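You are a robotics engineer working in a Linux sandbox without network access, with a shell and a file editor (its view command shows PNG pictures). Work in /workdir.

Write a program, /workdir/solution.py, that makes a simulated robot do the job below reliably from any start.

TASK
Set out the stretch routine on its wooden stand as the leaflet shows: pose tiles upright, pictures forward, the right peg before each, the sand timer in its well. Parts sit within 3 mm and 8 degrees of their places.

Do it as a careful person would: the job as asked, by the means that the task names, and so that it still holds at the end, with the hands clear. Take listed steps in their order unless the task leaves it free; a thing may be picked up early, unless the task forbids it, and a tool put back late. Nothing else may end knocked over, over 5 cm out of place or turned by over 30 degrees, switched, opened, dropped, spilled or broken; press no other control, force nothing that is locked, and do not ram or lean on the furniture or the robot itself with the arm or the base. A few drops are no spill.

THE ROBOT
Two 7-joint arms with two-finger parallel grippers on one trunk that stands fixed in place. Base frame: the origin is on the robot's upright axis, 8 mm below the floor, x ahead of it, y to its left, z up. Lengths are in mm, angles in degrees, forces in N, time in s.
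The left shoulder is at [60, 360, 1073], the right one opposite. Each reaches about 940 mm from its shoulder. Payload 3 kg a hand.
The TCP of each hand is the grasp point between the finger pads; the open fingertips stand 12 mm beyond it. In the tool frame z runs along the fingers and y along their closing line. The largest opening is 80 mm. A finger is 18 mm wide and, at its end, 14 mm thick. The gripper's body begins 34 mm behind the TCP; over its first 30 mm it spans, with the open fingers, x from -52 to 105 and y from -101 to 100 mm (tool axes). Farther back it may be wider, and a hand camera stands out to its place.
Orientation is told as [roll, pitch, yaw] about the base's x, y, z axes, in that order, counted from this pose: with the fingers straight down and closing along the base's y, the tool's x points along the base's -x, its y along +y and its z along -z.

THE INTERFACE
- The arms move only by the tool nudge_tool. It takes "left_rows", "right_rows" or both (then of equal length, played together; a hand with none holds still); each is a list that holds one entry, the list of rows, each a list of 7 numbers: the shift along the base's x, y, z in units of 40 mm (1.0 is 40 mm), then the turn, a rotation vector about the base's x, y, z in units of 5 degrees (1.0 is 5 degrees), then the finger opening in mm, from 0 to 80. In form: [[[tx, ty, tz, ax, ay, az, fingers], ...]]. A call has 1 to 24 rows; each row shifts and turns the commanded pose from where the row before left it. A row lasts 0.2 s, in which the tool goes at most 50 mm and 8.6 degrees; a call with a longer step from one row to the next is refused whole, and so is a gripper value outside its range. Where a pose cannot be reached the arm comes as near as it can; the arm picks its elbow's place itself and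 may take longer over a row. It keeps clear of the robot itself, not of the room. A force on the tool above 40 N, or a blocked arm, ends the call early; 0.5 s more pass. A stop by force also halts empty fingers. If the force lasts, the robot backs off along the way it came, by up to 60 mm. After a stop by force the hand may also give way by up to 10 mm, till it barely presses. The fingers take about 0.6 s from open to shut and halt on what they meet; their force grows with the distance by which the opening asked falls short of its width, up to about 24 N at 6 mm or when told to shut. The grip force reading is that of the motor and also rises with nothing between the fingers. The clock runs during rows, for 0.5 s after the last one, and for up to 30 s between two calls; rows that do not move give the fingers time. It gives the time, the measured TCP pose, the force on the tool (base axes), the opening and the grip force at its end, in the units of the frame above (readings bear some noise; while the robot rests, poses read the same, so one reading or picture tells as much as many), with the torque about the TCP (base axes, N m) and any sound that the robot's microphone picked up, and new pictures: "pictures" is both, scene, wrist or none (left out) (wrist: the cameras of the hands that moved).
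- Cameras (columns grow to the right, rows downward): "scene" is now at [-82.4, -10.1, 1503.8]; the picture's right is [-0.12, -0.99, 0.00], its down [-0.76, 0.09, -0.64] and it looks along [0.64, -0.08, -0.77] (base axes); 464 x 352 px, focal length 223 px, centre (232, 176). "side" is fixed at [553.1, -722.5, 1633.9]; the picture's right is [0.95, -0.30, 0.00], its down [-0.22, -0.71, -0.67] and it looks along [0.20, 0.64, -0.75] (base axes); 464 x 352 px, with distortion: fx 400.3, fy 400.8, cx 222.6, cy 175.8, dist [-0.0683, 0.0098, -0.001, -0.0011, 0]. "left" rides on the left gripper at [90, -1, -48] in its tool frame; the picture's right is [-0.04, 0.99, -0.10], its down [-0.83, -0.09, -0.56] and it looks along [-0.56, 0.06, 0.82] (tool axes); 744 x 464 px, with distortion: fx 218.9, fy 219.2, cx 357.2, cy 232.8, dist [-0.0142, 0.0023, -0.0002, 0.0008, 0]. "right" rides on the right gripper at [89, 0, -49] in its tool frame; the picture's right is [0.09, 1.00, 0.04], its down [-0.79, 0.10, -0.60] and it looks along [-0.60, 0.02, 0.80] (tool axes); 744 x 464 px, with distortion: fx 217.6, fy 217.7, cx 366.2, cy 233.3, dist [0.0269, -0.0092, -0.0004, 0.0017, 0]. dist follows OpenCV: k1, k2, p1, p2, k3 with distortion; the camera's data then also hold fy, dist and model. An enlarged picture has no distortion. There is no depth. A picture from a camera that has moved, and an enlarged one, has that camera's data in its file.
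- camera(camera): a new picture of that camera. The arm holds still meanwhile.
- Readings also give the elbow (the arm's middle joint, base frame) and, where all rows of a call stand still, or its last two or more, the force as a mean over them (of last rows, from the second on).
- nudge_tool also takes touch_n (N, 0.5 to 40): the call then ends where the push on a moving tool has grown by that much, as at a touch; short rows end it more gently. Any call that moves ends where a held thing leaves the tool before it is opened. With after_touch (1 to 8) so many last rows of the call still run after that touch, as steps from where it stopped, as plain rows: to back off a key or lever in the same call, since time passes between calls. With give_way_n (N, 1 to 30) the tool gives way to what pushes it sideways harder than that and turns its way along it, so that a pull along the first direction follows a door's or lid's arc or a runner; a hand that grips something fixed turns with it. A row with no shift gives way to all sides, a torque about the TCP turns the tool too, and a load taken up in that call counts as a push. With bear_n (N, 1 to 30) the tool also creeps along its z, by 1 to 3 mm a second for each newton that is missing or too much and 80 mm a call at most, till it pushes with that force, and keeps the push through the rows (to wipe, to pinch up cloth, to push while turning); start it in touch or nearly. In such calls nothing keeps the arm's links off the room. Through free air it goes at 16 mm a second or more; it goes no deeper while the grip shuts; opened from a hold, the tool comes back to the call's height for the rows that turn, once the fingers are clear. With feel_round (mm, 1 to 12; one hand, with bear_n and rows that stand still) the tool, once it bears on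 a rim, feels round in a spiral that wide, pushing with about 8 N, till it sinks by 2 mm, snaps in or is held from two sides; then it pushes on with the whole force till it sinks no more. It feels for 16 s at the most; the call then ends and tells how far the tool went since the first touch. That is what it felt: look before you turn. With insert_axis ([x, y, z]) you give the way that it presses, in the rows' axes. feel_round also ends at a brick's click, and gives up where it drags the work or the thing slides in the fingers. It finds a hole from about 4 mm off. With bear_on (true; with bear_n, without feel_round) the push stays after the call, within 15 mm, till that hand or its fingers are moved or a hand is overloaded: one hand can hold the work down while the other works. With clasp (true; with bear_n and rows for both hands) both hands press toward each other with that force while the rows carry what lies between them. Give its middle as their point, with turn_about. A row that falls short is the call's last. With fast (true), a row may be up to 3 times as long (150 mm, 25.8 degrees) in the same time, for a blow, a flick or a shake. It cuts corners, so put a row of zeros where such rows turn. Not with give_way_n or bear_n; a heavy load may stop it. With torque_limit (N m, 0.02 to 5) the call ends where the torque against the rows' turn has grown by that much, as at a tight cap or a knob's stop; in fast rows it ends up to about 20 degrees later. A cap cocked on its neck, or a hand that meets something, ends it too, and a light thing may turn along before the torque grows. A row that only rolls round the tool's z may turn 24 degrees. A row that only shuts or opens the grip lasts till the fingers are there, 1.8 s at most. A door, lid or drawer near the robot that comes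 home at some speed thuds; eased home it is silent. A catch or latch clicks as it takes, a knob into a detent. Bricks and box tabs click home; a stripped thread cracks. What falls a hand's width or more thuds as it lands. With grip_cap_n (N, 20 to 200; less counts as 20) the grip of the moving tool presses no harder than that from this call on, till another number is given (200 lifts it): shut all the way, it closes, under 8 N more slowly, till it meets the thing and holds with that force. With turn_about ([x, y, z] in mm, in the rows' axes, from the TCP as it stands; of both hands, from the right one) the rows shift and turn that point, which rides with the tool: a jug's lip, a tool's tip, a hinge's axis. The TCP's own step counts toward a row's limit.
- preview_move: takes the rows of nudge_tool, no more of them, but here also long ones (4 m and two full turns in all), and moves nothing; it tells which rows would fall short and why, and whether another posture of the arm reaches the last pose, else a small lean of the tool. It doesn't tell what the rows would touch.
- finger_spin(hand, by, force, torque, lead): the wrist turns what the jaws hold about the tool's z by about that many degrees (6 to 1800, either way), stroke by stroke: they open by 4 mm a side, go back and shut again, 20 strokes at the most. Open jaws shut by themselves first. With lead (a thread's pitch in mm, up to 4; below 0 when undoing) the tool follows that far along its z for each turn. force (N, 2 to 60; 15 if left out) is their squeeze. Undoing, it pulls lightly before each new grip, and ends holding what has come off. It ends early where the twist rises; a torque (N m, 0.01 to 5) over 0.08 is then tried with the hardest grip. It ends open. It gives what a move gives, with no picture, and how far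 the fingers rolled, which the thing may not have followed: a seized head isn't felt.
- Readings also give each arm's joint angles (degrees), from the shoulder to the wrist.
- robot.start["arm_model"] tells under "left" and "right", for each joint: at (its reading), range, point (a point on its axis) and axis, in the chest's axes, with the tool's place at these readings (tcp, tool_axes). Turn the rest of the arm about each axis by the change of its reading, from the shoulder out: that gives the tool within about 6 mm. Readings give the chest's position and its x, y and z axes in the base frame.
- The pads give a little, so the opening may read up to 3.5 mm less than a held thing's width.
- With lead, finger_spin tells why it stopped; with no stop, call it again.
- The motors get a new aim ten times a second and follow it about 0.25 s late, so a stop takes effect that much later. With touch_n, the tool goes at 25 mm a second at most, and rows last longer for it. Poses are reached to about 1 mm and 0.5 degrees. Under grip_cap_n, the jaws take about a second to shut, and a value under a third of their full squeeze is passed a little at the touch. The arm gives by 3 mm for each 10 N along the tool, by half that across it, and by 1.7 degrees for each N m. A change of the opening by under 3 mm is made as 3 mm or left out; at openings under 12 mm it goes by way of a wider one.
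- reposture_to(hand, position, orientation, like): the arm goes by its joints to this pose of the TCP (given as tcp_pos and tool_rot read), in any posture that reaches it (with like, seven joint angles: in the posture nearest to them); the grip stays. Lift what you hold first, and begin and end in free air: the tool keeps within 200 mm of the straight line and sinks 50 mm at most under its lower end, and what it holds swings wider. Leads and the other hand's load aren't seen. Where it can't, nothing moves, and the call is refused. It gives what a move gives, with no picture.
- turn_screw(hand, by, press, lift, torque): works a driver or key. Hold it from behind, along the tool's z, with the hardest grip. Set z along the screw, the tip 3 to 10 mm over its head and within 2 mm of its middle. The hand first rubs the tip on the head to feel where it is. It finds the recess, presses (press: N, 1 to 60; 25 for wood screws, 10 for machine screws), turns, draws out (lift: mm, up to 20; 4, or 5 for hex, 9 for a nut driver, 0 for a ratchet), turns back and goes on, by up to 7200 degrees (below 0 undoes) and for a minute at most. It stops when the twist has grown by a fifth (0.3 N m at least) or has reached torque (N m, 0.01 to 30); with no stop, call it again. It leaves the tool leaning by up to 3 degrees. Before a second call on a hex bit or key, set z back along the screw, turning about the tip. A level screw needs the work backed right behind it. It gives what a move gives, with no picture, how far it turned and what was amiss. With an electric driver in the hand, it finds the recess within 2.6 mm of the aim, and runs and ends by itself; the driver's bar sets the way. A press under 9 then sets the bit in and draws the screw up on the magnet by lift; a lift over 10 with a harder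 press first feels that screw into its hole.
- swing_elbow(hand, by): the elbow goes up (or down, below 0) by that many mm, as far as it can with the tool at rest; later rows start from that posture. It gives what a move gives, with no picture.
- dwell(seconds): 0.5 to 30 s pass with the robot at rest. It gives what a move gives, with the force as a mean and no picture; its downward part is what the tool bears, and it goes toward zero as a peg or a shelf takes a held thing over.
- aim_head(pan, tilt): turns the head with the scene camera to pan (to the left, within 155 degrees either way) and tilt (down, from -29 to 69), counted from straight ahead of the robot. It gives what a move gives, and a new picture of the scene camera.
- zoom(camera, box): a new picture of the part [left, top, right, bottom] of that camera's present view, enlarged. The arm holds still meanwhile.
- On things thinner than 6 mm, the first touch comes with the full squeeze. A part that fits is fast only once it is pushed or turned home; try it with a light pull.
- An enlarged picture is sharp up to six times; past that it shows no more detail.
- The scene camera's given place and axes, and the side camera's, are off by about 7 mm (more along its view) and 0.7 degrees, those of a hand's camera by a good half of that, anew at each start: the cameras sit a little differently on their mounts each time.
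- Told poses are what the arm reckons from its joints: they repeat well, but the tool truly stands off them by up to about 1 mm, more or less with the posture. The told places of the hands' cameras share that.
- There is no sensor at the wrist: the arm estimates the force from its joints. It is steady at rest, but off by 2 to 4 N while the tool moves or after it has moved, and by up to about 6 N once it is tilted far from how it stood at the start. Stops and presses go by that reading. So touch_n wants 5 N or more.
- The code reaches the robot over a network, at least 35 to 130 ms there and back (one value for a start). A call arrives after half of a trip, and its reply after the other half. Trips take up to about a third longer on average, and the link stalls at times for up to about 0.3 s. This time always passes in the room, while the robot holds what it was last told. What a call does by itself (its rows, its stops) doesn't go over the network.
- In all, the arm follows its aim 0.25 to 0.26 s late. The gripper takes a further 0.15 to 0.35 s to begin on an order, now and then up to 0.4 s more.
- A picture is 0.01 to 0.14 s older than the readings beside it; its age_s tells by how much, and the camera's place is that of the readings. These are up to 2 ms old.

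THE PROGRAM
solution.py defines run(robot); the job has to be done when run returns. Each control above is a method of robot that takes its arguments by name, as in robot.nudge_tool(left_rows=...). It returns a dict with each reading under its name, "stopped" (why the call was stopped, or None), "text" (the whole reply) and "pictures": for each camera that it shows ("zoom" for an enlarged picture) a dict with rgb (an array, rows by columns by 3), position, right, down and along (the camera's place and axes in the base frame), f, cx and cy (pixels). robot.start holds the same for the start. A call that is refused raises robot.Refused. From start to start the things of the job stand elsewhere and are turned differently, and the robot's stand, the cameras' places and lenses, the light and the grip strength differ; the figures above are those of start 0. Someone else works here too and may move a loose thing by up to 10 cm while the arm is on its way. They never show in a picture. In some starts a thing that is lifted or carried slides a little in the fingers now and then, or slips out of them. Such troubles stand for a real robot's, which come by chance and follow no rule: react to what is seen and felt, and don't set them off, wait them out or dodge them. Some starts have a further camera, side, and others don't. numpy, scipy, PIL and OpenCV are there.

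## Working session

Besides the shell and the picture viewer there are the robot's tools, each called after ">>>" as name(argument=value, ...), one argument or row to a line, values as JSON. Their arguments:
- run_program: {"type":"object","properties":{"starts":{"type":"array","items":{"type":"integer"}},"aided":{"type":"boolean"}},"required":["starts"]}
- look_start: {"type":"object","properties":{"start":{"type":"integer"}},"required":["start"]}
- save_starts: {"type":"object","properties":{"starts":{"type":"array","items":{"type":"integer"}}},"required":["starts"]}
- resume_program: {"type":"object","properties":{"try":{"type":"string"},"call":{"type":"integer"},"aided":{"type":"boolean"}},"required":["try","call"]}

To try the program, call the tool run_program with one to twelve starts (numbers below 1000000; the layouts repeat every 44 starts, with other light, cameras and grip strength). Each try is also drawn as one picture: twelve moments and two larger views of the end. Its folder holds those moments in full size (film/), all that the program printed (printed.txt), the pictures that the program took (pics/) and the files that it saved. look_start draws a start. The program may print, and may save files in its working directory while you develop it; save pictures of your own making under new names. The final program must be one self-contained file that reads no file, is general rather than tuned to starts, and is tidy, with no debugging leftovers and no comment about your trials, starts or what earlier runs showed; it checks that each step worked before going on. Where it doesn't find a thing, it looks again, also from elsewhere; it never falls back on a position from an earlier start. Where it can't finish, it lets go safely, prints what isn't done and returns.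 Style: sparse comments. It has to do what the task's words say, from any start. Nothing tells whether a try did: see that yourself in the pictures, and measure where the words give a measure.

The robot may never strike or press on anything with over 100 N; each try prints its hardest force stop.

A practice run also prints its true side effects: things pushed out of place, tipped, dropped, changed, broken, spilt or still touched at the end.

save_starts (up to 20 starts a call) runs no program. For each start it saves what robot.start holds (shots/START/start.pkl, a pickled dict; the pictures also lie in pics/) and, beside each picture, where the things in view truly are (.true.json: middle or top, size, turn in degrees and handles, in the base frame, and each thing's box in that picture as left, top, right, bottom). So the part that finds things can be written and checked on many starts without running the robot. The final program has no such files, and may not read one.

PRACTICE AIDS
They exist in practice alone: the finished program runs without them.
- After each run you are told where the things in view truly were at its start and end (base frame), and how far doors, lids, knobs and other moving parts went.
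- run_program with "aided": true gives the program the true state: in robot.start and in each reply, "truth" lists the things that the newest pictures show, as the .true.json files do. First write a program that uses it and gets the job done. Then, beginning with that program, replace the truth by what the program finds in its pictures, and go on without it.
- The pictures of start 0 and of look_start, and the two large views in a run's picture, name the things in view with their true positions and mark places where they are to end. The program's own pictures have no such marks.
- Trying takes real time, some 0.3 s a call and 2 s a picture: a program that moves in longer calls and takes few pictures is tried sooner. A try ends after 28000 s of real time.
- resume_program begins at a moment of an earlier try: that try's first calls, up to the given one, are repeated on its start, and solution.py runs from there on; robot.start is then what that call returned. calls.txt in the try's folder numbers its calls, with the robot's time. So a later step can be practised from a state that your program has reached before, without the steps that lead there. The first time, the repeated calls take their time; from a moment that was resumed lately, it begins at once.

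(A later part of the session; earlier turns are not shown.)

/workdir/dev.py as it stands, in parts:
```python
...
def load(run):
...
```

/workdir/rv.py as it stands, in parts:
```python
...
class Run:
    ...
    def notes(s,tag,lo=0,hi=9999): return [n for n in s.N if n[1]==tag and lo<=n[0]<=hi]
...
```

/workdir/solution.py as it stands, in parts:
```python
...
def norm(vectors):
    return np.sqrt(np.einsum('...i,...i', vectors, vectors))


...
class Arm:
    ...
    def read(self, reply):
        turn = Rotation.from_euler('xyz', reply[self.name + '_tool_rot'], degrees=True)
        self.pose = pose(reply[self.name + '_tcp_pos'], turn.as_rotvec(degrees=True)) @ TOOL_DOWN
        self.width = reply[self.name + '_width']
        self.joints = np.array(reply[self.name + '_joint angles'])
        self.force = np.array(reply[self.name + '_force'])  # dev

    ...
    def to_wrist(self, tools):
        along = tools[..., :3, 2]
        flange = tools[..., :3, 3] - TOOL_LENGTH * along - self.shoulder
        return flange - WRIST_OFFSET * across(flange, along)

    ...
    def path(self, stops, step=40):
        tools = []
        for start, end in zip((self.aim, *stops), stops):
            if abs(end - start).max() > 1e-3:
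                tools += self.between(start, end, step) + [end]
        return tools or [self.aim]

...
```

```bash
cd /workdir && sed -n 280,312p src/h_job.py && cat src/g_plan.py
```

```text
        stops = [shifted(move.tool, approach(move.part, move.tool)), move.tool,
                 seat.pose @ spin @ inverse(move.held)]
        note('move', str(move.part), move.cost, arm.name, move.width, move.tool, str(seat.fixture), seat.pose)
        self.park(but=arm)
        if not arm.reaches(*stops):
            self.mishaps.append((arm, stops[2 if arm.reaches(*stops[:2]) else 1], np.inf))
            note('unreachable')
            return False
        self.grasp(move)
        origin = arm.pose @ arm.held
        shifts = grid(*[np.arange(-1.5, 1.6, 0.5)] * 3)
        guesses = pose(shifts) @ arm.held
        scores = closeness(arm.part, arm.pose @ guesses, self.close_up(arm, arm.look()),
                           self.scene.solids())
        arm.apparent = guesses[np.argmax(scores - 0.01 * norm(shifts) ** 2)]
        note('reference', str(arm.part), arm.pose @ arm.held, arm.pose @ arm.apparent)
        # What sticks in a fixture is drawn out along itself.
        buried = touching(placed(move.part.kind.boxes, origin), self.scene.furniture(), within=-5)
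        way = origin[:3, 2] * np.sign(origin[2, 2] + 0.3) if buried else UP
        stuck = arm.feel(shifted(arm.aim, 22 * way), 9) > 3
        if not stuck and self.holds_well(arm, move):
            return True
        note('regrip', stuck)
        self.mishaps.append((arm, move.tool, 0.3))
        arm.feel(shifted(arm.taken, -2 * UP), 7)
        if not stuck and (arm.pose @ arm.held)[2, 3] > origin[2, 3] + 3:
            # It does not go back, and would topple if it were let go.
            note('carry on')
            arm.go(shifted(arm.aim, 10 * UP), step=7)
            return True
        self.let_go(arm, origin)
        if stuck or not self.scene.socket_of(move.part):
            raise Trouble(f'the {move.part} could not be lifted safely')


# ---------------------------------------------------------------- choosing grips and stopovers

FINGER_PLAY, SQUEEZE, ASKEW = 6, 8, 8


@dataclass
class Grips:
    """Ways to hold a part: the tool's pose on it, the width and a cost for each."""
    poses: np.ndarray
    widths: np.ndarray
    costs: np.ndarray

    def __getitem__(self, index):
        return Grips(self.poses[index], self.widths[index], self.costs[index])


def leaning(lean):
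    """From a frame midway between the pads, with y along their closing line, to the tool."""
    return pose(turn=np.multiply.outer(lean, (0, -1, 0))) @ level(0, 0, 3, 180) @ TOOL_DOWN


def usual_grips(*families):
    """Where a part is thinner than the fingers are wide, shallow grips take it off a top."""
    grips = []
    for frame, width, radius, leans, cost in families:
        for lean in sorted({*leans, *np.negative(leans)}):
            corner = 9 * (abs(np.cos(np.radians(lean))) + abs(np.sin(np.radians(lean))))
            ease = cost + min(((lean - 28) / 55) ** 2, 0.7)
            depths = [(0, ease)] if abs(lean) <= 90 else []
            if abs(lean) >= 40 and radius < 20:
                depths.append((-np.sign(lean) * max(corner + 1.2 - radius, 0), ease + 1.2))
            grips += [(frame @ pose((back, 0, 0)) @ leaning(lean), width, price)
                      for back, price in depths]
    return Grips(*map(np.array, zip(*grips)))


def random_grips(kind, count=15000):
    """Grips all over a part, for one that lies where the usual ones do not fit."""
    grips = []
    for height, turn, width, spread in PINCHES[kind]:
        shares = RANDOM.uniform(-1, 1, (count, 3)) * (1, 0, 1)
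        spins, leans = RANDOM.uniform(0, 360, (2, count))
        poses = pose(height * UP, turn) @ pose(shares * spread) @ leaning(leans)
        costs = 2.5 + np.sum(shares ** 4, 1)
        for boxes, room in ((PALM_BOXES, 4), (finger_boxes(width + 4), 1.9)):
            costs[gaps(poses, boxes, kind.boxes, room)[0]] = np.inf
        poses = level(0, 0, 0, spins * (kind is not TILE)) @ poses
        grips.append((poses, np.full(count, width), costs))
    return Grips(*map(np.concatenate, zip(*grips)))


TILE_HOLDS = [(pose((0, 0, 47)), 52, 4, (0, 10, 20, 30, 40, 48, 60), 0),
              (pose((0, 0, 53)), 52, 4, (0, 10, 20, 30, 39, 48, 60), 0.15),
              (pose((0, 0, 58)), 52, 4, (0, 10, 20, 30, 40, 48, 60, 75), 0.3),
              (pose((0, 0, 65)), 52, 4, (0, 10, 20, 30, 39, 48, 60), 0.7),
              (pose((0, 0, 38)), 52, 4, (60, 75, 90, 110, 130), 0.3),
              (pose((0, 0, 52), (0, 0, 90)), 8, 26, (0,), 1.5),
              (pose((0, 0, 60), (0, 0, 90)), 8, 26, (30, 60, 90), 2),
              (pose((0, 0, 36), (90, 0, 0)), 72, 4, (60, 90, 120), 1.5)]
GRIPS = {
    TILE: usual_grips(*[(level(0, 0, 0, yaw) @ frame, *rest)
                        for yaw in (0, 180) for frame, *rest in TILE_HOLDS]),
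    PEG: usual_grips((pose((0, 0, 25)), 14, 7, (0, 10, 20, 30, 38), 0),
                     (pose((0, 0, 29)), 14, 7, (0, 10, 20, 30, 38, 45, 55, 65, 75, 90), 0.1),
                     (pose((0, 0, 24)), 14, 7, (90, 110, 130), 0.2),
                     (pose((0, 0, 17), (90, 0, 0)), 34, 7, (60, 90, 120), 1.5)),
    TIMER: usual_grips((pose((0, 0, 68)), 26, 13, (0, 15, 30, 45, 60, 75, 90, 120), 0))}
PINCHES = {TILE: [(36, (0, 0, 0), 52, (10, 0, 36)), (36, (90, 0, 0), 72, (10, 0, 26)),
                  (36, (0, 0, 90), 8, (28, 0, 38))],
           PEG: [(24, (0, 0, 0), 14, (7, 0, 12)), (17, (90, 0, 0), 34, (7, 0, 7)),
                 (2, (0, 0, 0), 8, (7, 0, 5))],
           TIMER: [(height, (0, 0, 0), 26, (7, 0, 12)) for height in (10, 70)]}


@dataclass
class Move:
    """The next step for a part: a grip with what is left to do from each seat, or a drag."""
    cost: float
    part: Part
    arm: Arm
    tool: np.ndarray
    held: np.ndarray = None
    width: float = 0
    goals: list = None
    onward: dict = None
    drag: np.ndarray = None


def approach(part, tools):
    """The way back from a grip that takes the open fingers clear of the part."""
    way = across(UP, tools[..., :3, 1])
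    top = (apply(part.pose, part.kind.corners) @ way.T).max(0)
    return way * (top + 27 - np.sum(tools[..., :3, 3] * way, -1))[..., None]


class Planner:
    """Finds the cheapest chain of grips and stopovers that brings a part to its goal.

    The toll is what it costs to have another part in the way.
    """

    def __init__(self, scene, arms, mishaps, toll=np.inf):
        self.scene, self.arms, self.mishaps, self.toll = scene, arms, mishaps, toll

    def obstacles(self, part, bulky=False):
        fixed = self.scene.furniture() + self.scene.keep_outs(None if bulky else part)
        return (fixed, np.inf), (self.scene.others(part), self.toll)

    def hand_costs(self, part, tools, widths):
        """What it costs each arm to have its hand at each of the poses, fingers open."""
        costs = np.full((len(self.arms), len(tools)), np.inf)
        down = tools[:, 2, 2] < 0
        if down.any():
            costs[:, down] = [arm.strain(tools[down]) for arm in self.arms]
        for width in np.unique(widths):
            fingers = finger_boxes(min(width + FINGER_PLAY, 80))
            for boxes, least, room in ((fingers, 0.2, 2.5), (PALM_BOXES + CAMERA_BOXES, 2, 9)):
                crowding = np.zeros(len(tools))
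                for obstacles, toll in self.obstacles(part, bulky=boxes is not fingers):
                    chosen = np.nonzero((widths == width) & np.isfinite(costs).any(0))[0]
                    index, gap = gaps(tools[chosen], boxes, obstacles, room)
                    np.maximum.at(crowding, chosen[index], (1 - gap.clip(0) / room) ** 2)
                    np.add.at(costs.T, chosen[index[gap < least]], toll)
                costs += crowding
        for arm, tool, price in self.mishaps:
            alike = ((norm(tools[:, :3, 3] - tool[:3, 3]) < 15)
                     & (abs(tools - tool)[:, :3, :3].max((1, 2)) < 0.22))
            costs[self.arms.index(arm), alike] += price
        return costs

    def opening(self, move):
        """As wide an opening as there is room for round a part that is to be taken."""
        for play in range(16, FINGER_PLAY - 1, -2):
            fingers = placed(finger_boxes(move.width + play), move.tool)
            if not touching(fingers, self.scene.solids(move.part), within=1.5):
                break
        return min(move.width + play, 80)

    def grip_costs(self, part, places, grips):
        """The costs of holding the part, by arm, place, spin and grip, and the tool's poses."""
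        tools = np.array(places)[:, None, None] @ part.kind.spins[:, None] @ grips.poses
        widths = np.resize(grips.widths, tools.size // 16)
        costs = self.hand_costs(part, tools.reshape(-1, 4, 4), widths)
        return costs.reshape((-1,) + tools.shape[:3]), tools

    def best_grip(self, part, later):
        """The cheapest move with a usual grip, given what each arm's grips will cost later."""
        grips = GRIPS[part.kind]
        costs, tools = self.grip_costs(part, [part.pose], grips)
        costs = costs[:, 0] + later[:, None] + grips.costs + 1
        arm, spin, grip = np.unravel_index(costs.argmin(), costs.shape)
        return Move(costs.min(), part, self.arms[arm], tools[0, spin, grip],
                    inverse(grips.poses[grip]), grips.widths[grip])

    def rescue_grip(self, part, onward):
        """The cheapest move with any grip; it may be a little askew, as the pads align the part."""
        grips = random_grips(part.kind)
        askew = RANDOM.uniform(-ASKEW, ASKEW, (len(grips.costs), 3)) * (1, 0, 1)
        tools = part.pose @ grips.poses @ pose(turn=askew)
        costs = self.hand_costs(part, tools, grips.widths) + grips.costs + norm(askew) / 10 + 1
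        fit = np.nonzero(np.isfinite(costs).any(0) & (abs(tools[:, 2, 1]) < 0.8))[0]
        for share in (0.3, 0.6, 1):
            before = shifted(tools[fit], share * approach(part, tools[fit]))
            fit = fit[np.isfinite(self.hand_costs(part, before, grips.widths[fit])).any(0)]
        fit = fit[np.argsort(costs.min(0)[fit])[:60]]
        if not len(fit):
            return None
        later = self.grip_costs(part, [seat.pose for seat in onward], grips[fit])[0].min(2)
        costs = costs[:, fit] + (later + np.array([*onward.values()])[:, None]).min(1)
        arm, best = np.unravel_index(costs.argmin(), costs.shape)
        grip = grips[fit[best]]
        return Move(costs.min(), part, self.arms[arm], tools[fit[best]],
                    inverse(grip.poses), grip.widths)

    def onward(self, part, goals, stopovers):
        """What the rest of the way costs with each arm's grips, and from each useful seat."""
        seats, grips = goals + [seat for seat in stopovers if seat not in goals], GRIPS[part.kind]
        there = self.grip_costs(part, [seat.pose for seat in seats], grips)[0].min(2)
        tolls = np.array([0.1 if seat.depth else 1.2 if seat.rest in (1, 2) else 3
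                          for seat in seats])
        rest = np.where(np.arange(len(seats)) < len(goals), tolls - 0.1, np.inf)
        for _ in range(6):
            later = (there + rest[:, None]).min(1)
            rest = np.minimum(rest, (there + later[:, None] + grips.costs + 1).min((0, 2)) + tolls)
        return later, {seat: cost for seat, cost in zip(seats, rest) if np.isfinite(cost)}

    def plan(self, part, goals):
        """Tries a direct move, then stopovers, then any grip, till a move is good enough."""
        goals = [goal for goal in goals if np.isfinite(self.toll) or self.scene.is_free(goal, part)]
        if not goals:
            return None
        for choice, enough in enumerate((2.3, 5.5, 12)):
            later, onward = self.onward(part, goals, self.scene.stopovers(part, choice))
            move = self.best_grip(part, later)
            if move.cost < enough:
                break
        else:
            if not self.scene.socket_of(part) and (rescue := self.rescue_grip(part, onward)):
                move = min(move, rescue, key=lambda move: move.cost)
        return replace(move, goals=goals, onward=onward) if np.isfinite(move.cost) else None

    def choose(self, pairs):
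        """Of the pairs of goal and parts, a move for the first easy one, else for the easiest."""
        moves = []
        for goal, parts in pairs:
            moves += filter(None, (self.plan(part, [goal]) for part in parts))
            if any(move.cost < (7.5 if move.part.pose[2, 2] > 0.9 else 16) for move in moves):
                break
        return min(moves, key=lambda move: move.cost, default=None)

    def aside(self, part, space):
        """A move that takes a part out of the space."""
        seats = [seat for seat in self.scene.stopovers(part)
                 if not touching(placed(part.kind.boxes, seat.pose), space, within=10)]
        return self.plan(part, [seat for seat in seats if not seat.rest or part.pose[2, 2] < 0.9])

    def put(self, move, held, onward):
        """The best seat for a part as it is held: the cost, the seat and the part's spin on it."""
        seats, spins = list(onward), move.part.kind.spins
        tools = np.array([seat.pose @ spins @ inverse(held) for seat in seats]).reshape(-1, 4, 4)
        costs = self.hand_costs(move.part, tools, np.full(len(tools), move.width))
        costs = costs[self.arms.index(move.arm)].reshape(len(seats), -1)
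        costs += np.array(list(onward.values()))[:, None]
        seat, spin = np.unravel_index(costs.argmin(), costs.shape)
        return costs.min(), seats[seat], spins[spin]

    def space(self, move):
        """The boxes that a move needs to have free."""
        _, seat, spin = self.put(move, move.held, move.onward)
        boxes = hand_boxes(move.width + FINGER_PLAY)
        return (placed(boxes, move.tool) + placed(boxes, seat.pose @ spin @ inverse(move.held))
                + placed(move.part.kind.boxes, seat.pose))


class DragPlanner(Planner):
    """Finds where the shut fingers can press on a fallen part to draw it out of a tight place."""

    def drags(self, part):
        """The shifts that there is room for, and how bad a place each leaves the part in."""
        shifts = np.array([level(0, 0, 0, yaw)[:3, 0] * length
                           for yaw in range(0, 360, 20) for length in (25, 50, 90)])
        ends = pose(shifts) @ part.pose
        hearts = apply(inverse(self.scene.mat.pose) @ ends, [part.kind.heart])[:, 0]
        costs = norm(hearts - hearts.clip(*OPEN_GROUND)) / 50
        grips = GRIPS[part.kind]
        costs += (self.grip_costs(part, ends, grips)[0] + grips.costs).min((0, 2, 3)).clip(0, 6)
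        costs[(hearts[:, 0] < -130) & (shifts @ self.scene.mat.pose[:3, 0] < 0)] = np.inf
        # A part that leans on something rides up over it.
        rise = 3 + np.ptp(apply(part.pose, part.kind.corners)[:, 2]) - 2 * part.kind.half[0]
        for obstacles, toll in self.obstacles(part):
            for share in (0.33, 0.66, 1):
                poses = pose(share * shifts + min(rise, 25) * UP) @ part.pose
                costs[gaps(poses, part.kind.boxes, obstacles, within=-1)[0]] += toll
        return shifts, costs

    def plan(self, part, goals, count=6000):
        if self.scene.socket_of(part):
            return None
        shifts, costs = self.drags(part)
        chosen = RANDOM.choice(np.argsort(costs)[:10], count)
        middle, half = part.boxes[-1]
        top = np.sign(middle[2, :3]) * (abs(middle[2, :3]) == abs(middle[2, :3]).max())
        shares = RANDOM.uniform(-0.7, 0.7, (count, 3)) * (half > 13)
        spots = apply(middle, half * np.where(top, top, shares))
        swings = RANDOM.uniform(-40, 40, (count, 3)) * (1, 1, 0)
        tools = pose(turn=swings) @ level(0, 0, 0, RANDOM.uniform(0, 360, count)) @ TOOL_DOWN
        tips = apply(tools, grid((-8, 8), (-12, 12), [12]))
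        lowest = (tips @ middle[:3, :3] @ top).argmin(1)
        tools = shifted(tools, spots - tips[np.arange(count), lowest])
        # The part follows best where the fingers lead it, near the line through its middle.
        lever = np.cross(spots - middle[:3, 3], unit(shifts[chosen]))[:, 2]
        costs = costs[chosen] + abs(lever) / 15 + norm(swings) / 60
        costs = costs + np.max([self.hand_costs(part, shifted(tools, by), np.zeros(count)) for by in
                                (25 * UP, 0, shifts[chosen] / 2, shifts[chosen])], axis=0)
        arm, best = np.unravel_index(costs.argmin(), costs.shape)
        move = Move(costs.min(), part, self.arms[arm], tools[best], drag=shifts[chosen[best]])
        return move if np.isfinite(move.cost) else None

    def space(self, move):
        boxes = placed(hand_boxes(FINGER_PLAY), move.tool) + move.part.boxes
        return [solid for share in (0, 0.5, 1) for solid in placed(boxes, pose(share * move.drag))]
```

```bash
cd /workdir && cat tmp/t82.py && cat tmp/t60.py && ls runs 2>/dev/null | tail -8; ls
```

```text
import sys,pickle,numpy as np
r='runs/'+sys.argv[1]; L=pickle.load(open(r+'/log.pkl','rb')); N=pickle.load(open(r+'/notes.pkl','rb'))
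for c in [n[0] for n in N if n[1]=='trouble' and 'get there' in n[2]][:int(sys.argv[2])]:
    for i in range(c-int(sys.argv[3]),c+1):
        n,k,p,_=L[i]
        if n in('nudge_tool','reposture_to'): print(i,n[:5],len(k.get('left_rows',[[]])[0]),*[np.round(p.get(x,[])).astype(int).tolist() for x in('left_tcp_pos','left_tool_rot','left_joint angles')],p.get('text','').split('time_s')[0][:150].replace('\n',' '))
    print()
import sys,os,pickle,numpy as np
for run in sorted(os.listdir('runs')):
    if run[:3] not in sys.argv[1:]: continue
    log=pickle.load(open(f'runs/{run}/log.pkl','rb')); N=pickle.load(open(f'runs/{run}/notes.pkl','rb')); o=run+' %d'%[n for n in N if n[1]=='calibrated'][0][2][0,3]
    for h in('left','right'):
        J=np.array([l[2][h+'_joint angles'] for l in log if h+'_joint angles' in l[2]]); E=np.array([l[2][h+'_elbow'] for l in log if h+'_elbow' in l[2]])
        o+=f' | j1 {J[:,0].min():.0f}..{J[:,0].max():.0f} j3 {J[:,2].min():.0f}..{J[:,2].max():.0f} elbow z>{E[:,2].min():.0f} |y|>{abs(E[:,1]).min():.0f}'
    print(o,'unreach',sum(n[1]=='unreachable' for n in N))
print(log[0][2]['arm_model']['right']['range'])
026_start39
026_start40
026_start41
026_start42
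026_start43
030_start164
030_start32
030_start76
ba.py
ba2.py
build.py
calls.py
data.py
dev.py
ed.py
ends.py
ends2.py
geo.py
look.py
mont.py
notes.py
pics
probe_lib.py
runs
rv.py
shots
solution.py
src
start0
summ.py
tmp
tr.py
truth.py
```

```bash
cd /workdir && cat > tmp/t83.py <<'E'
import sys,pickle,numpy as np
r='runs/'+sys.argv[1]; L=pickle.load(open(r+'/log.pkl','rb')); N=pickle.load(open(r+'/notes.pkl','rb'))
h=sys.argv[2] if len(sys.argv)>2 else 'left'
def J(c):
    while c>0 and h+'_joint angles' not in L[min(c,len(L)-1)][2]: c-=1
    p=L[min(c,len(L)-1)][2]
    return [np.round(p[h+x]).astype(int).tolist() for x in('_tcp_pos','_tool_rot','_joint angles')]
k=0
for n in N:
    if n[1] in('move','gripped','put','trouble','survey','unreachable','drag'):
        print(n[0],n[1],(str(n[2])[:40] if len(n)>2 and n[1]!='survey' else ''),*J(n[0]))
        k+=n[1]=='trouble'
        if k>8: break
E
python tmp/t83.py 030_start164; echo; python tmp/t83.py 030_start32
```

```text
44 survey  [201, 700, 1100] [0, 0, -45] [-21, -44, -39, 145, -27, 74, -88]
44 move orange tile [201, 700, 1100] [0, 0, -45] [-21, -44, -39, 145, -27, 74, -88]
53 gripped orange tile [354, 707, 859] [0, 10, 48] [-19, 12, -30, 139, 9, 40, -8]
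65 put orange tile [576, 681, 891] [0, 10, -133] [-13, 22, -18, 122, 8, 28, -169]
67 move yellow tile [576, 680, 934] [0, 10, -133] [-12, 17, -20, 122, 5, 33, -167]
75 gripped yellow tile [680, 318, 870] [0, 20, -133] [21, 26, -16, 120, -21, 24, -107]
86 put yellow tile [630, 630, 903] [0, 20, -133] [-3, 23, -22, 123, 0, 17, -154]
88 move green tile [630, 630, 935] [0, 20, -133] [-2, 19, -23, 123, -2, 21, -153]
98 gripped green tile [439, 799, 870] [0, 20, 47] [-9, 42, -47, 101, 29, 72, -20]
109 put green tile [686, 582, 903] [0, 20, 47] [5, 50, -40, 77, 36, 84, 8]
111 move teal tile [686, 582, 935] [0, 20, 47] [6, 47, -40, 76, 34, 87, 9]
119 gripped teal tile [766, 409, 858] [0, 10, 48] [19, 53, -36, 77, 37, 69, 24]
132 put teal tile [479, 684, 862] [0, 10, -133] [2, 19, -36, 137, 28, 19, -190]
134 move blue tile [478, 684, 906] [0, 10, -133] [8, 12, -44, 138, 16, 23, -182]
142 gripped blue tile [722, 363, 872] [0, 10, -131] [32, 37, -33, 106, 19, 37, -140]
154 put blue tile [534, 634, 876] [0, 10, -133] [15, 21, -42, 134, 25, 23, -179]
156 move purple tile [533, 633, 906] [0, 10, -133] [20, 17, -48, 134, 20, 27, -176]
164 gripped purple tile [312, 661, 870] [0, 10, -131] [14, -8, -72, 162, -31, 12, -159]
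176 put purple tile [588, 583, 875] [0, 10, -133] [18, 24, -38, 128, 23, 25, -170]
178 move grey tile [587, 584, 906] [0, 10, -133] [22, 20, -43, 129, 19, 28, -168]
187 gripped grey tile [807, 454, 870] [0, 20, -132] [24, 51, -36, 88, 22, 35, -146]
198 put grey tile [641, 533, 875] [0, 20, -133] [26, 29, -39, 126, 20, 16, -158]
200 move red peg [642, 533, 907] [0, 20, -133] [30, 26, -45, 127, 17, 19, -157]
210 gripped red peg [503, 467, 834] [0, 30, 122] [44, 28, -63, 142, 82, 54, 39]
226 put red peg [501, 709, 868] [0, 30, 92] [2, 46, -55, 104, 55, 84, 15]
228 move white peg [500, 709, 899] [0, 30, 92] [4, 43, -58, 104, 53, 87, 16]
238 gripped white peg [565, 408, 835] [0, 20, -134] [37, 22, -40, 144, -13, 5, -120]
253 put white peg [555, 657, 869] [0, 20, -133] [6, 24, -32, 133, 26, 9, -180]
255 move white peg [554, 656, 899] [0, 20, -133] [11, 20, -38, 134, 21, 12, -176]
265 gripped white peg [473, 496, 835] [0, 20, 122] [51, 31, -70, 144, 76, 50, 42]
282 put white peg [609, 607, 869] [0, 20, -133] [14, 28, -35, 128, 24, 12, -170]
284 move black peg [608, 606, 899] [0, 20, -133] [20, 25, -41, 129, 22, 15, -169]
291 trouble the black peg does not seem to be where  [385, 603, 865] [3, 29, 133] [32, 17, -76, 148, 63, 54, 38]
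312 survey  [201, 700, 1100] [0, 0, -45] [-21, -44, -39, 145, -27, 74, -88]
312 move pink tile [201, 700, 1100] [0, 0, -45] [-21, -44, -39, 145, -27, 74, -88]
320 gripped pink tile [397, 753, 870] [0, 20, 48] [-17, 26, -34, 118, 15, 62, -13]
333 put pink tile [522, 731, 903] [0, 20, -133] [-9, 19, -27, 131, 18, 13, -183]
335 move black peg [521, 731, 934] [0, 20, -133] [-6, 15, -31, 132, 12, 16, -179]
343 gripped black peg [533, 437, 835] [0, 30, -131] [33, 20, -45, 142, -84, 5, -55]
358 put black peg [662, 556, 868] [0, 30, -133] [8, 29, -28, 124, -32, 5, -116]
360 move black peg [662, 556, 899] [0, 30, -133] [7, 24, -27, 125, -32, 8, -117]
370 gripped black peg [406, 626, 815] [0, 15, 48] [-2, 20, -34, 138, 22, 42, -6]
385 put black peg [728, 514, 867] [0, 15, -88] [2, 38, -15, 97, -8, 44, -91]
388 move black peg [729, 513, 892] [0, 15, -88] [3, 36, -15, 97, -9, 47, -91]
397 gripped black peg [728, 513, 868] [0, -25, 92] [36, 54, -52, 97, 21, 45, 75]
405 put black peg [458, 582, 890] [44, 28, -107] [74, 99, -76, 163, 156, 86, -208]
409 put black peg [459, 580, 912] [44, 29, -108] [73, 98, -80, 164, 152, 87, -209]
431 put black peg [593, 372, 843] [0, 55, -118] [91, 83, -66, 135, 57, 20, -126]
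434 trouble the black peg does not go into its seat [593, 372, 864] [0, 55, -118] [92, 81, -68, 136, 55, 21, -127]
455 survey  [202, 700, 1100] [0, 0, -45] [-23, -43, -37, 145, -26, 73, -89]
455 move black peg [202, 700, 1100] [0, 0, -45] [-23, -43, -37, 145, -26, 73, -89]
463 gripped black peg [528, 521, 815] [0, 15, 62] [-8, 23, -12, 129, 22, 42, 24]
479 put black peg [733, 520, 866] [0, 15, 2] [-8, 48, -6, 74, 2, 72, -12]
481 move black peg [733, 519, 892] [0, 15, 2] [-8, 46, -7, 74, 2, 75, -12]
491 gripped black peg [736, 519, 868] [0, -25, -178] [-23, 61, 21, 52, -21, 94, -183]
498 put black peg [464, 580, 880] [0, 46, -178] [-98, 30, 52, 161, -24, -33, -210]
517 put black peg [448, 659, 848] [0, 50, -178] [-98, 39, 37, 149, -48, -32, -202]
519 trouble the left arm did not get there: out of r [446, 660, 869] [0, 49, -177] [-101, 35, 41, 150, -51, -30, -197]
538 survey  [202, 700, 1100] [0, 0, -45] [-21, -44, -39, 145, -27, 74, -89]
538 move red peg [202, 700, 1100] [0, 0, -45] [-21, -44, -39, 145, -27, 74, -89]
547 gripped red peg [650, 379, 830] [0, 38, -125] [10, 28, -9, 123, -76, 28, -54]
563 put red peg [511, 610, 840] [0, 38, -118] [-9, 19, -22, 135, -110, 14, -39]
566 move white peg [511, 610, 871] [0, 38, -118] [-8, 14, -23, 138, -103, 15, -48]
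576 gripped white peg [485, 544, 813] [0, 0, 48] [-12, 17, -10, 144, 8, 20, 20]
592 put white peg [728, 519, 864] [0, 0, -88] [-19, 38, 7, 94, -6, 47, -98]
594 move white peg [728, 519, 893] [0, 0, -88] [-20, 36, 7, 94, -5, 51, -98]
604 gripped white peg [728, 513, 868] [0, -25, 92] [25, 45, -39, 98, 2, 43, 86]
621 put white peg [560, 554, 841] [0, 65, -133] [53, 50, -62, 133, -146, 23, 28]
623 move red peg [560, 554, 872] [0, 65, -133] [56, 46, -67, 134, -147, 20, 26]
628 trouble the left arm did not get there: out of r [458, 591, 879] [8, -11, 9] [16, 30, -56, 123, -136, -33, 119]
643 trouble the left arm did not get there: out of r [463, 726, 984] [8, 24, -113] [-16, 19, -32, 107, -164, -32, 10]
657 trouble the left arm did not get there: out of r [463, 726, 984] [8, 24, -113] [-16, 19, -32, 107, -164, -33, 10]
671 trouble the left arm did not get there: out of r [466, 727, 984] [8, 24, -114] [-16, 20, -31, 106, -163, -33, 9]
687 trouble the left arm did not get there: out of r [466, 726, 983] [8, 24, -114] [-16, 20, -32, 106, -164, -33, 9]
703 trouble the left arm did not get there: out of r [463, 726, 984] [8, 24, -113] [-16, 19, -32, 107, -164, -33, 10]

49 survey  [201, 700, 1100] [0, 0, -45] [-21, -44, -39, 145, -27, 74, -88]
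49 move pink tile [201, 700, 1100] [0, 0, -45] [-21, -44, -39, 145, -27, 74, -88]
57 gripped pink tile [397, 752, 861] [0, 10, 47] [-17, 22, -32, 126, 16, 46, -13]
70 put pink tile [523, 730, 894] [0, 10, -133] [-11, 21, -27, 125, 17, 27, -183]
72 move orange tile [523, 731, 937] [0, 10, -133] [-10, 16, -29, 125, 12, 32, -180]
82 gripped orange tile [355, 706, 873] [0, 20, 47] [4, 22, -54, 131, 20, 58, -17]
95 put orange tile [578, 680, 906] [0, 20, -134] [4, 22, -34, 128, 19, 15, -177]
97 move yellow tile [578, 679, 937] [0, 20, -134] [8, 18, -38, 128, 14, 19, -173]
105 gripped yellow tile [680, 317, 873] [0, 20, -134] [44, 32, -38, 120, 6, 23, -127]
116 put yellow tile [632, 629, 907] [0, 20, -133] [14, 27, -37, 122, 21, 19, -170]
118 move green tile [632, 629, 938] [0, 20, -133] [18, 24, -42, 122, 18, 23, -167]
126 gripped green tile [440, 798, 859] [0, 0, -43] [1, 36, -51, 119, 42, 44, -120]
138 put green tile [686, 580, 892] [0, 0, -43] [24, 46, -51, 99, 42, 57, -87]
141 move teal tile [686, 580, 938] [0, 0, -43] [25, 42, -54, 98, 38, 60, -85]
149 gripped teal tile [766, 408, 855] [0, 0, -133] [22, 48, -33, 86, 30, 54, -153]
162 put teal tile [480, 684, 860] [0, 0, 47] [28, 39, -65, 128, 52, 46, -26]
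164 move blue tile [480, 684, 911] [0, 0, 47] [34, 36, -74, 128, 46, 50, -22]
174 gripped blue tile [723, 362, 874] [0, 10, -131] [32, 37, -34, 106, 19, 37, -141]
185 put blue tile [534, 633, 879] [0, 10, -133] [15, 21, -42, 134, 26, 23, -180]
188 move purple tile [534, 633, 909] [0, 10, -133] [21, 17, -49, 134, 20, 26, -176]
196 gripped purple tile [312, 660, 874] [0, 10, -132] [12, -10, -71, 162, -34, 13, -158]
207 put purple tile [588, 582, 879] [0, 10, -133] [20, 24, -41, 128, 24, 26, -170]
209 move grey tile [588, 583, 910] [0, 10, -133] [23, 20, -44, 129, 19, 29, -167]
217 gripped grey tile [808, 452, 874] [0, 20, -133] [24, 50, -36, 89, 21, 35, -146]
228 put grey tile [643, 532, 879] [0, 20, -133] [27, 29, -40, 126, 21, 16, -159]
230 move red peg [643, 532, 910] [0, 20, -133] [31, 25, -45, 127, 17, 19, -157]
235 trouble the black peg does not seem to be where  [504, 466, 868] [0, 10, -148] [45, 10, -54, 152, 16, 14, -172]
253 survey  [201, 699, 1100] [0, 0, -45] [-24, -43, -37, 146, -25, 73, -90]
253 move red peg [201, 699, 1100] [0, 0, -45] [-24, -43, -37, 146, -25, 73, -90]
262 gripped red peg [504, 467, 838] [0, 10, -163] [23, 13, -31, 150, 29, 10, -197]
277 put red peg [503, 708, 872] [0, 10, -133] [6, 24, -41, 130, 32, 25, -193]
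279 move white peg [502, 708, 902] [0, 10, -133] [10, 20, -47, 131, 28, 28, -190]
287 gripped white peg [566, 408, 839] [0, 20, -135] [45, 24, -44, 145, 9, 5, -138]
301 put white peg [556, 657, 875] [0, 20, -133] [7, 23, -33, 133, 27, 9, -181]
303 move white peg [555, 657, 902] [0, 20, -133] [14, 20, -41, 134, 24, 13, -179]
312 gripped white peg [473, 496, 838] [0, 20, 121] [54, 33, -73, 145, 78, 52, 42]
329 put white peg [609, 606, 872] [0, 20, -133] [18, 29, -38, 128, 28, 13, -173]
331 move black peg [609, 606, 902] [0, 20, -133] [22, 25, -43, 128, 23, 16, -170]
339 gripped black peg [534, 437, 838] [0, 30, -130] [57, 30, -53, 152, 17, -7, -136]
354 put black peg [664, 555, 872] [0, 30, -133] [25, 34, -39, 125, 17, 4, -154]
356 move black peg [663, 556, 902] [0, 30, -133] [30, 32, -44, 126, 18, 7, -156]
366 gripped black peg [407, 626, 819] [0, 15, 47] [33, 44, -68, 134, 54, 59, -29]
382 put black peg [730, 512, 871] [0, 15, -88] [30, 50, -47, 96, 26, 48, -111]
384 move black peg [730, 513, 896] [0, 15, -88] [30, 47, -49, 96, 24, 50, -110]
394 gripped black peg [730, 513, 872] [0, -25, 93] [47, 76, -75, 93, 55, 60, 59]
402 put black peg [459, 580, 894] [44, 28, -108] [74, 99, -76, 163, 156, 87, -209]
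406 put black peg [459, 578, 916] [44, 29, -108] [74, 99, -81, 164, 152, 88, -209]
420 put black peg [592, 373, 839] [0, 63, -118] [92, 87, -65, 135, 46, 17, -112]
423 trouble the left arm did not get there: out of r [593, 373, 868] [0, 63, -118] [93, 84, -68, 137, 44, 17, -114]
440 survey  [202, 699, 1100] [0, 0, -45] [-22, -44, -38, 145, -26, 74, -89]
440 move black peg [202, 699, 1100] [0, 0, -45] [-22, -44, -38, 145, -26, 74, -89]
449 gripped black peg [595, 380, 838] [0, 38, -132] [4, 20, -5, 133, -91, 25, -47]
465 put black peg [458, 659, 844] [0, 38, -178] [-102, 41, 49, 126, -145, -7, -98]
467 move red peg [458, 659, 874] [0, 38, -178] [-102, 35, 50, 127, -143, -10, -97]
476 gripped red peg [650, 378, 834] [0, 38, -111] [-19, 31, 25, 119, -76, 49, -48]
491 put red peg [512, 608, 844] [0, 38, -118] [-43, 17, 13, 137, -109, 24, -46]
493 move white peg [512, 608, 874] [0, 38, -118] [-43, 12, 12, 139, -103, 21, -51]
500 trouble the white peg does not seem to be where  [490, 547, 844] [0, 0, 48] [-44, 13, 19, 143, -10, 25, 31]
521 survey  [202, 699, 1101] [0, 0, -45] [-21, -44, -39, 145, -27, 74, -88]
521 move white peg [202, 699, 1101] [0, 0, -45] [-21, -44, -39, 145, -27, 74, -88]
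526 trouble the white sand timer does not seem to be [534, 529, 843] [0, -15, 18] [-3, 16, -13, 145, 25, 6, -22]
544 survey  [201, 700, 1100] [0, 0, -45] [-21, -44, -39, 145, -27, 74, -88]
544 move white peg [201, 700, 1100] [0, 0, -45] [-21, -44, -39, 145, -27, 74, -88]
549 trouble the red peg does not seem to be where it [534, 530, 844] [0, -15, 18] [-4, 16, -12, 145, 25, 5, -21]
569 survey  [201, 699, 1100] [0, 0, -45] [-21, -44, -39, 145, -27, 74, -88]
569 move white peg [201, 699, 1100] [0, 0, -45] [-21, -44, -39, 145, -27, 74, -88]
577 gripped white peg [531, 528, 818] [2, -2, 20] [-5, 20, -13, 138, 6, 22, -3]
592 put white peg [708, 345, 831] [0, 14, -43] [6, 41, -2, 94, -9, 57, -34]
594 move white peg [708, 345, 855] [0, 14, -43] [5, 38, -2, 94, -8, 59, -34]
603 gripped white peg [701, 337, 832] [0, -25, 48] [34, 37, -31, 117, -11, 17, 69]
620 put white peg [560, 553, 841] [0, 65, -133] [12, 23, -26, 139, -140, 43, -6]
622 move red peg [560, 552, 875] [0, 65, -133] [13, 17, -27, 141, -138, 41, -11]
632 gripped red peg [432, 596, 817] [0, 0, 46] [-17, 14, -14, 148, 9, 18, 8]
648 put red peg [729, 518, 868] [0, 0, -88] [-17, 38, 4, 94, -3, 48, -99]
650 move red peg [729, 517, 896] [0, 0, -88] [-17, 36, 4, 94, -3, 51, -99]
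660 gripped red peg [729, 511, 871] [0, -25, 92] [27, 46, -41, 98, 4, 43, 85]
679 put red peg [592, 372, 839] [0, 65, -118] [62, 39, -49, 131, -75, 38, -28]
682 move red peg [592, 372, 868] [0, 65, -118] [64, 34, -51, 133, -75, 40, -31]
690 gripped red peg [596, 379, 838] [0, 20, -133] [24, 21, -26, 137, -29, 11, -104]
705 put red peg [620, 508, 844] [0, 20, -133] [5, 24, -20, 131, -18, 9, -128]
707 move white sand timer [620, 508, 875] [0, 20, -133] [6, 20, -20, 132, -19, 14, -128]
715 gripped white sand timer [621, 426, 874] [0, 30, -131] [26, 21, -34, 133, -51, 12, -86]
725 put white sand timer [686, 469, 882] [0, 30, -133] [15, 27, -27, 122, -36, 12, -105]
747 survey  [201, 699, 1101] [0, 0, -45] [-21, -44, -39, 145, -27, 74, -88]
```

>>> save_starts(
  starts=[120,208,252,296,340,384,1000,1001,1002,1003,1004,1005,1006,1007,1008,1009,1010,1011,1012,1013],
)

```text
shots/120: start.pkl, pics/000_scene.true.json, pics/000_right.true.json, pics/000_left.true.json, pics/000_side.true.json
shots/208: start.pkl, pics/000_scene.true.json, pics/000_right.true.json, pics/000_left.true.json, pics/000_side.true.json
shots/252: start.pkl, pics/000_scene.true.json, pics/000_right.true.json, pics/000_left.true.json, pics/000_side.true.json
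shots/296: start.pkl, pics/000_scene.true.json, pics/000_right.true.json, pics/000_left.true.json, pics/000_side.true.json
shots/340: start.pkl, pics/000_scene.true.json, pics/000_right.true.json, pics/000_left.true.json, pics/000_side.true.json
shots/384: start.pkl, pics/000_scene.true.json, pics/000_right.true.json, pics/000_left.true.json, pics/000_side.true.json
shots/1000: start.pkl, pics/000_scene.true.json, pics/000_right.true.json, pics/000_left.true.json, pics/000_side.true.json
shots/1001: start.pkl, pics/000_scene.true.json, pics/000_right.true.json, pics/000_left.true.json, pics/000_side.true.json
shots/1002: start.pkl, pics/000_scene.true.json, pics/000_right.true.json, pics/000_left.true.json, pics/000_side.true.json
shots/1003: start.pkl, pics/000_scene.true.json, pics/000_right.true.json, pics/000_left.true.json, pics/000_side.true.json
shots/1004: start.pkl, pics/000_scene.true.json, pics/000_right.true.json, pics/000_left.true.json, pics/000_side.true.json
shots/1005: start.pkl, pics/000_scene.true.json, pics/000_right.true.json, pics/000_left.true.json, pics/000_side.true.json
shots/1006: start.pkl, pics/000_scene.true.json, pics/000_right.true.json, pics/000_left.true.json, pics/000_side.true.json
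shots/1007: start.pkl, pics/000_scene.true.json, pics/000_right.true.json, pics/000_left.true.json, pics/000_side.true.json
shots/1008: start.pkl, pics/000_scene.true.json, pics/000_right.true.json, pics/000_left.true.json, pics/000_side.true.json
shots/1009: start.pkl, pics/000_scene.true.json, pics/000_right.true.json, pics/000_left.true.json, pics/000_side.true.json
shots/1010: start.pkl, pics/000_scene.true.json, pics/000_right.true.json, pics/000_left.true.json, pics/000_side.true.json
shots/1011: start.pkl, pics/000_scene.true.json, pics/000_right.true.json, pics/000_left.true.json, pics/000_side.true.json
shots/1012: start.pkl, pics/000_scene.true.json, pics/000_right.true.json, pics/000_left.true.json, pics/000_side.true.json
shots/1013: start.pkl, pics/000_scene.true.json, pics/000_right.true.json, pics/000_left.true.json, pics/000_side.true.json
```

```bash
cd /workdir && ls shots | tr '\n' ' '; ls shots/120 shots/120/pics; python - <<'E'
import json
d=json.load(open('/workdir/shots/120/pics/000_scene.true.json'))
print(str(d)[:900])
E
```

```text
0 1 10 1000 1001 1002 1003 1004 1005 1006 1007 1008 1009 1010 1011 1012 1013 1044 1088 11 1132 12 120 13 14 15 16 164 17 18 19 2 208 252 296 3 32 340 384 4 428 448 452 453 458 464 472 473 476 477 492 496 5 502 508 516 517 520 521 536 540 546 560 561 565 6 604 648 692 7 736 76 780 8 824 868 9 912 956 shots/120:
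pics
start.pkl

shots/120/pics:
000_left.json
000_left.png
000_left.true.json
000_right.json
000_right.png
000_right.true.json
000_scene.json
000_scene.png
000_scene.true.json
000_side.json
000_side.png
000_side.true.json
{'time_s': 0.0, 'things': [{'name': 'cobra pose tile', 'centre': [812.0, 250.0, 840.0], 'size': [52.0, 8.0, 72.0], 'yaw': 92.0, 'tilt': 0, 'foot_top_z': [804.0, 876.0], 'box': [182, 169, 193, 179]}, {'name': 'left twist pose tile', 'centre': [751.0, 248.0, 840.0], 'size': [52.0, 8.0, 72.0], 'yaw': 92.0, 'tilt': 0, 'foot_top_z': [804.0, 876.0], 'box': [180, 176, 191, 186]}, {'name': 'right twist pose tile', 'centre': [706.0, -257.0, 840.0], 'size': [52.0, 8.0, 72.0], 'yaw': -88.0, 'tilt': 0, 'foot_top_z': [804.0, 876.0], 'box': [273, 180, 284, 190]}, {'name': 'half plank pose tile', 'centre': [874.0, 253.0, 840.0], 'size': [52.0, 8.0, 72.0], 'yaw': -88.0, 'tilt': 0, 'foot_top_z': [804.0, 876.0], 'box': [184, 163, 194, 172]}, {'name': 'child pose tile', 'centre': [830.0, -253.0, 840.0], 'size': [52.0, 8.0, 72.0], 'yaw': 92.0, 'tilt': 0, 'foot_top_z': [804.0, 876.0], 'box': [268, 166, 278, 
```

```bash
cd /workdir && cat > tmp/t84.py <<'E'
import json,os,pickle,glob,numpy as np,sys
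rows=[]
for s in sorted(os.listdir('shots'),key=int):
    if int(s)<int(sys.argv[1]): continue
    T={}
    for f in glob.glob(f'shots/{s}/pics/*.true.json'):
        for t in json.load(open(f))['things']: T[t['name']]=t
    tiles=[t for n,t in T.items() if 'tile' in n and 'rack' not in n]
    c=np.mean([t['centre'] for t in tiles],0); y=(tiles[0]['yaw'])%180-90
    st=pickle.load(open(f'shots/{s}/start.pkl','rb'))
    rows.append(f"{s}({int(s)%44}):{c[0]:.0f},{c[1]:.0f},{c[2]:.0f} y{y:.0f} n{len(tiles)}")
print(' | '.join(rows))
E
python tmp/t84.py 20
```

```text
32(32):560,557,843 y47 n8 | 76(32):790,-2,843 y2 n8 | 120(32):790,-2,840 y2 n8 | 164(32):560,557,839 y47 n8 | 208(32):790,-2,842 y2 n8 | 252(32):790,-2,858 y2 n8 | 296(32):790,-2,840 y2 n8 | 340(32):790,-2,840 y2 n8 | 384(32):790,-2,840 y2 n8 | 428(32):790,-2,842 y2 n8 | 448(8):821,-56,851 y-6 n8 | 452(12):806,-27,849 y2 n8 | 453(13):797,79,842 y1 n8 | 458(18):823,70,856 y6 n8 | 464(24):765,-157,842 y-7 n8 | 472(32):790,-2,857 y2 n8 | 473(33):828,57,838 y-3 n8 | 476(36):798,-68,839 y-4 n8 | 477(37):812,75,855 y-1 n8 | 492(8):821,-55,853 y-6 n8 | 496(12):806,-27,854 y2 n8 | 502(18):823,70,854 y6 n8 | 508(24):765,-157,844 y-7 n8 | 516(32):790,-2,855 y2 n8 | 517(33):828,57,846 y-3 n8 | 520(36):798,-68,848 y-4 n8 | 521(37):812,75,843 y-1 n8 | 536(8):821,-56,855 y-6 n8 | 540(12):806,-27,840 y2 n8 | 546(18):823,70,856 y6 n8 | 560(32):790,-2,855 y2 n8 | 561(33):828,57,851 y-3 n8 | 565(37):812,75,841 y-1 n8 | 604(32):790,-2,851 y2 n8 | 648(32):790,-2,856 y2 n8 | 692(32):790,-2,838 y2 n8 | 736(32):790,-2,853 y2 n8 | 780(32):790,-2,845 y2 n8 | 824(32):790,-2,850 y2 n8 | 868(32):790,-2,847 y2 n8 | 912(32):790,-2,854 y2 n8 | 956(32):790,-2,840 y2 n8 | 1000(32):790,-2,855 y2 n8 | 1001(33):828,57,855 y-3 n8 | 1002(34):668,-80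,846 y0 n8 | 1003(35):690,17,845 y2 n8 | 1004(36):798,-68,846 y-4 n8 | 1005(37):812,75,842 y-1 n8 | 1006(38):785,73,847 y3 n8 | 1007(39):732,139,853 y6 n8 | 1008(40):719,-0,839 y-4 n8 | 1009(41):772,26,846 y3 n8 | 1010(42):713,-4,838 y2 n8 | 1011(43):727,-104,856 y-3 n8 | 1012(0):715,-122,850 y-6 n8 | 1013(1):669,-26,843 y-6 n8 | 1044(32):790,-2,844 y2 n8 | 1088(32):790,-2,853 y2 n8 | 1132(32):790,-2,855 y2 n8
```

```bash
cd /workdir && cat > tmp/t85.py <<'E'
import sys,os,pickle,numpy as np
sys.path.insert(0,'.')
import solution as S
from scipy.spatial.transform import Rotation
class R: pass
for run in sorted(os.listdir('runs')):
    if run[:3] not in sys.argv[1:]: continue
    log=pickle.load(open(f'runs/{run}/log.pkl','rb')); N=pickle.load(open(f'runs/{run}/notes.pkl','rb')); o=run
    r=R(); r.start=log[0][2]
    for h in('left','right'):
        a=S.Arm(r,h); P=[];J=[]
        for l in log:
            if h+'_joint angles' in l[2]: a.read(l[2]); P.append(a.pose); J.append(a.joints)
        P=np.array(P);J=np.array(J); sp=S.norm(a.to_wrist(P))
        o+=f' | span>{sp.min():.0f} q3 {J[:,2].min():.0f}..{J[:,2].max():.0f} q4<{J[:,3].max():.0f} q5 {J[:,4].min():.0f}..{J[:,4].max():.0f} q6>{J[:,5].min():.0f}'
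    print(o,'unr',sum(n[1]=='unreachable' for n in N),'gt',sum(n[1]=='trouble' and 'get there' in n[2] for n in N))
E
OMP_NUM_THREADS=1 python tmp/t85.py 024 025 030
```

```text
024_start160 | span>340 q3 -26..133 q4<150 q5 -104..5 q6>-11 | span>362 q3 -30..42 q4<147 q5 -86..10 q6>7 unr 0 gt 0
024_start180 | span>363 q3 -34..38 q4<147 q5 -89..28 q6>6 | span>363 q3 -20..30 q4<147 q5 -66..7 q6>13 unr 0 gt 0
024_start181 | span>363 q3 -30..37 q4<147 q5 -78..2 q6>11 | span>363 q3 -75..41 q4<147 q5 -90..26 q6>-18 unr 0 gt 0
024_start182 | span>363 q3 -47..33 q4<147 q5 -86..31 q6>2 | span>364 q3 -32..33 q4<147 q5 -71..9 q6>8 unr 0 gt 0
024_start183 | span>363 q3 -128..54 q4<147 q5 -104..22 q6>0 | span>363 q3 -38..39 q4<147 q5 -81..63 q6>11 unr 0 gt 0
024_start184 | span>363 q3 -33..34 q4<147 q5 -69..6 q6>-5 | span>363 q3 -78..34 q4<147 q5 -104..13 q6>-22 unr 0 gt 0
024_start185 | span>308 q3 -39..132 q4<156 q5 -112..14 q6>0 | span>309 q3 -145..47 q4<152 q5 -114..26 q6>7 unr 0 gt 0
024_start186 | span>344 q3 -44..46 q4<149 q5 -94..11 q6>3 | span>319 q3 -30..45 q4<150 q5 -93..20 q6>8 unr 0 gt 0
024_start187 | span>332 q3 -41..39 q4<149 q5 -100..22 q6>3 | span>361 q3 -42..37 q4<147 q5 -79..15 q6>13 unr 0 gt 0
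024_start188 | span>364 q3 -24..34 q4<147 q5 -70..11 q6>10 | span>363 q3 -32..33 q4<147 q5 -84..15 q6>5 unr 0 gt 0
024_start189 | span>364 q3 -23..57 q4<147 q5 -108..21 q6>2 | span>363 q3 -40..36 q4<147 q5 -67..23 q6>2 unr 0 gt 0
024_start190 | span>324 q3 -37..45 q4<151 q5 -103..19 q6>-1 | span>345 q3 -35..130 q4<147 q5 -124..19 q6>14 unr 0 gt 0
025_start176 | span>363 q3 -52..133 q4<147 q5 -84..39 q6>11 | span>326 q3 -28..47 q4<151 q5 -100..61 q6>3 unr 0 gt 0
025_start177 | span>344 q3 -36..48 q4<150 q5 -97..37 q6>6 | span>308 q3 -45..44 q4<152 q5 -104..11 q6>13 unr 0 gt 0
025_start191 | span>363 q3 -81..35 q4<147 q5 -87..14 q6>-18 | span>363 q3 -36..39 q4<147 q5 -78..14 q6>5 unr 0 gt 0
025_start192 | span>362 q3 -25..42 q4<147 q5 -89..12 q6>15 | span>282 q3 -23..132 q4<157 q5 -106..9 q6>6 unr 0 gt 0
025_start193 | span>335 q3 -50..40 q4<148 q5 -101..1 q6>-12 | span>363 q3 -52..38 q4<147 q5 -83..24 q6>3 unr 0 gt 0
025_start194 | span>363 q3 -53..36 q4<147 q5 -111..19 q6>2 | span>363 q3 -44..35 q4<147 q5 -65..24 q6>-1 unr 0 gt 0
025_start195 | span>322 q3 -35..42 q4<150 q5 -97..2 q6>4 | span>312 q3 -30..43 q4<151 q5 -101..3 q6>6 unr 0 gt 0
025_start196 | span>319 q3 -30..47 q4<151 q5 -103..8 q6>4 | span>302 q3 -36..36 q4<154 q5 -92..6 q6>4 unr 0 gt 0
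025_start197 | span>363 q3 -32..41 q4<147 q5 -84..4 q6>14 | span>328 q3 -26..43 q4<151 q5 -96..4 q6>4 unr 0 gt 0
025_start198 | span>289 q3 -36..46 q4<156 q5 -104..4 q6>-2 | span>362 q3 -29..45 q4<147 q5 -91..8 q6>14 unr 0 gt 0
025_start199 | span>364 q3 -29..34 q4<147 q5 -81..22 q6>13 | span>363 q3 -60..36 q4<147 q5 -81..29 q6>-4 unr 0 gt 0
025_start200 | span>364 q3 -29..36 q4<147 q5 -69..2 q6>9 | span>364 q3 -41..35 q4<147 q5 -91..28 q6>-0 unr 0 gt 0
030_start164 | span>254 q3 -151..52 q4<164 q5 -165..156 q6>-33 | span>364 q3 -30..4 q4<147 q5 -20..-2 q6>67 unr 0 gt 22
030_start32 | span>252 q3 -148..63 q4<164 q5 -165..156 q6>-17 | span>364 q3 -31..5 q4<147 q5 -20..-2 q6>67 unr 0 gt 1
030_start76 | span>357 q3 -48..32 q4<147 q5 -88..29 q6>10 | span>363 q3 -146..33 q4<147 q5 -72..54 q6>5 unr 0 gt 0
```

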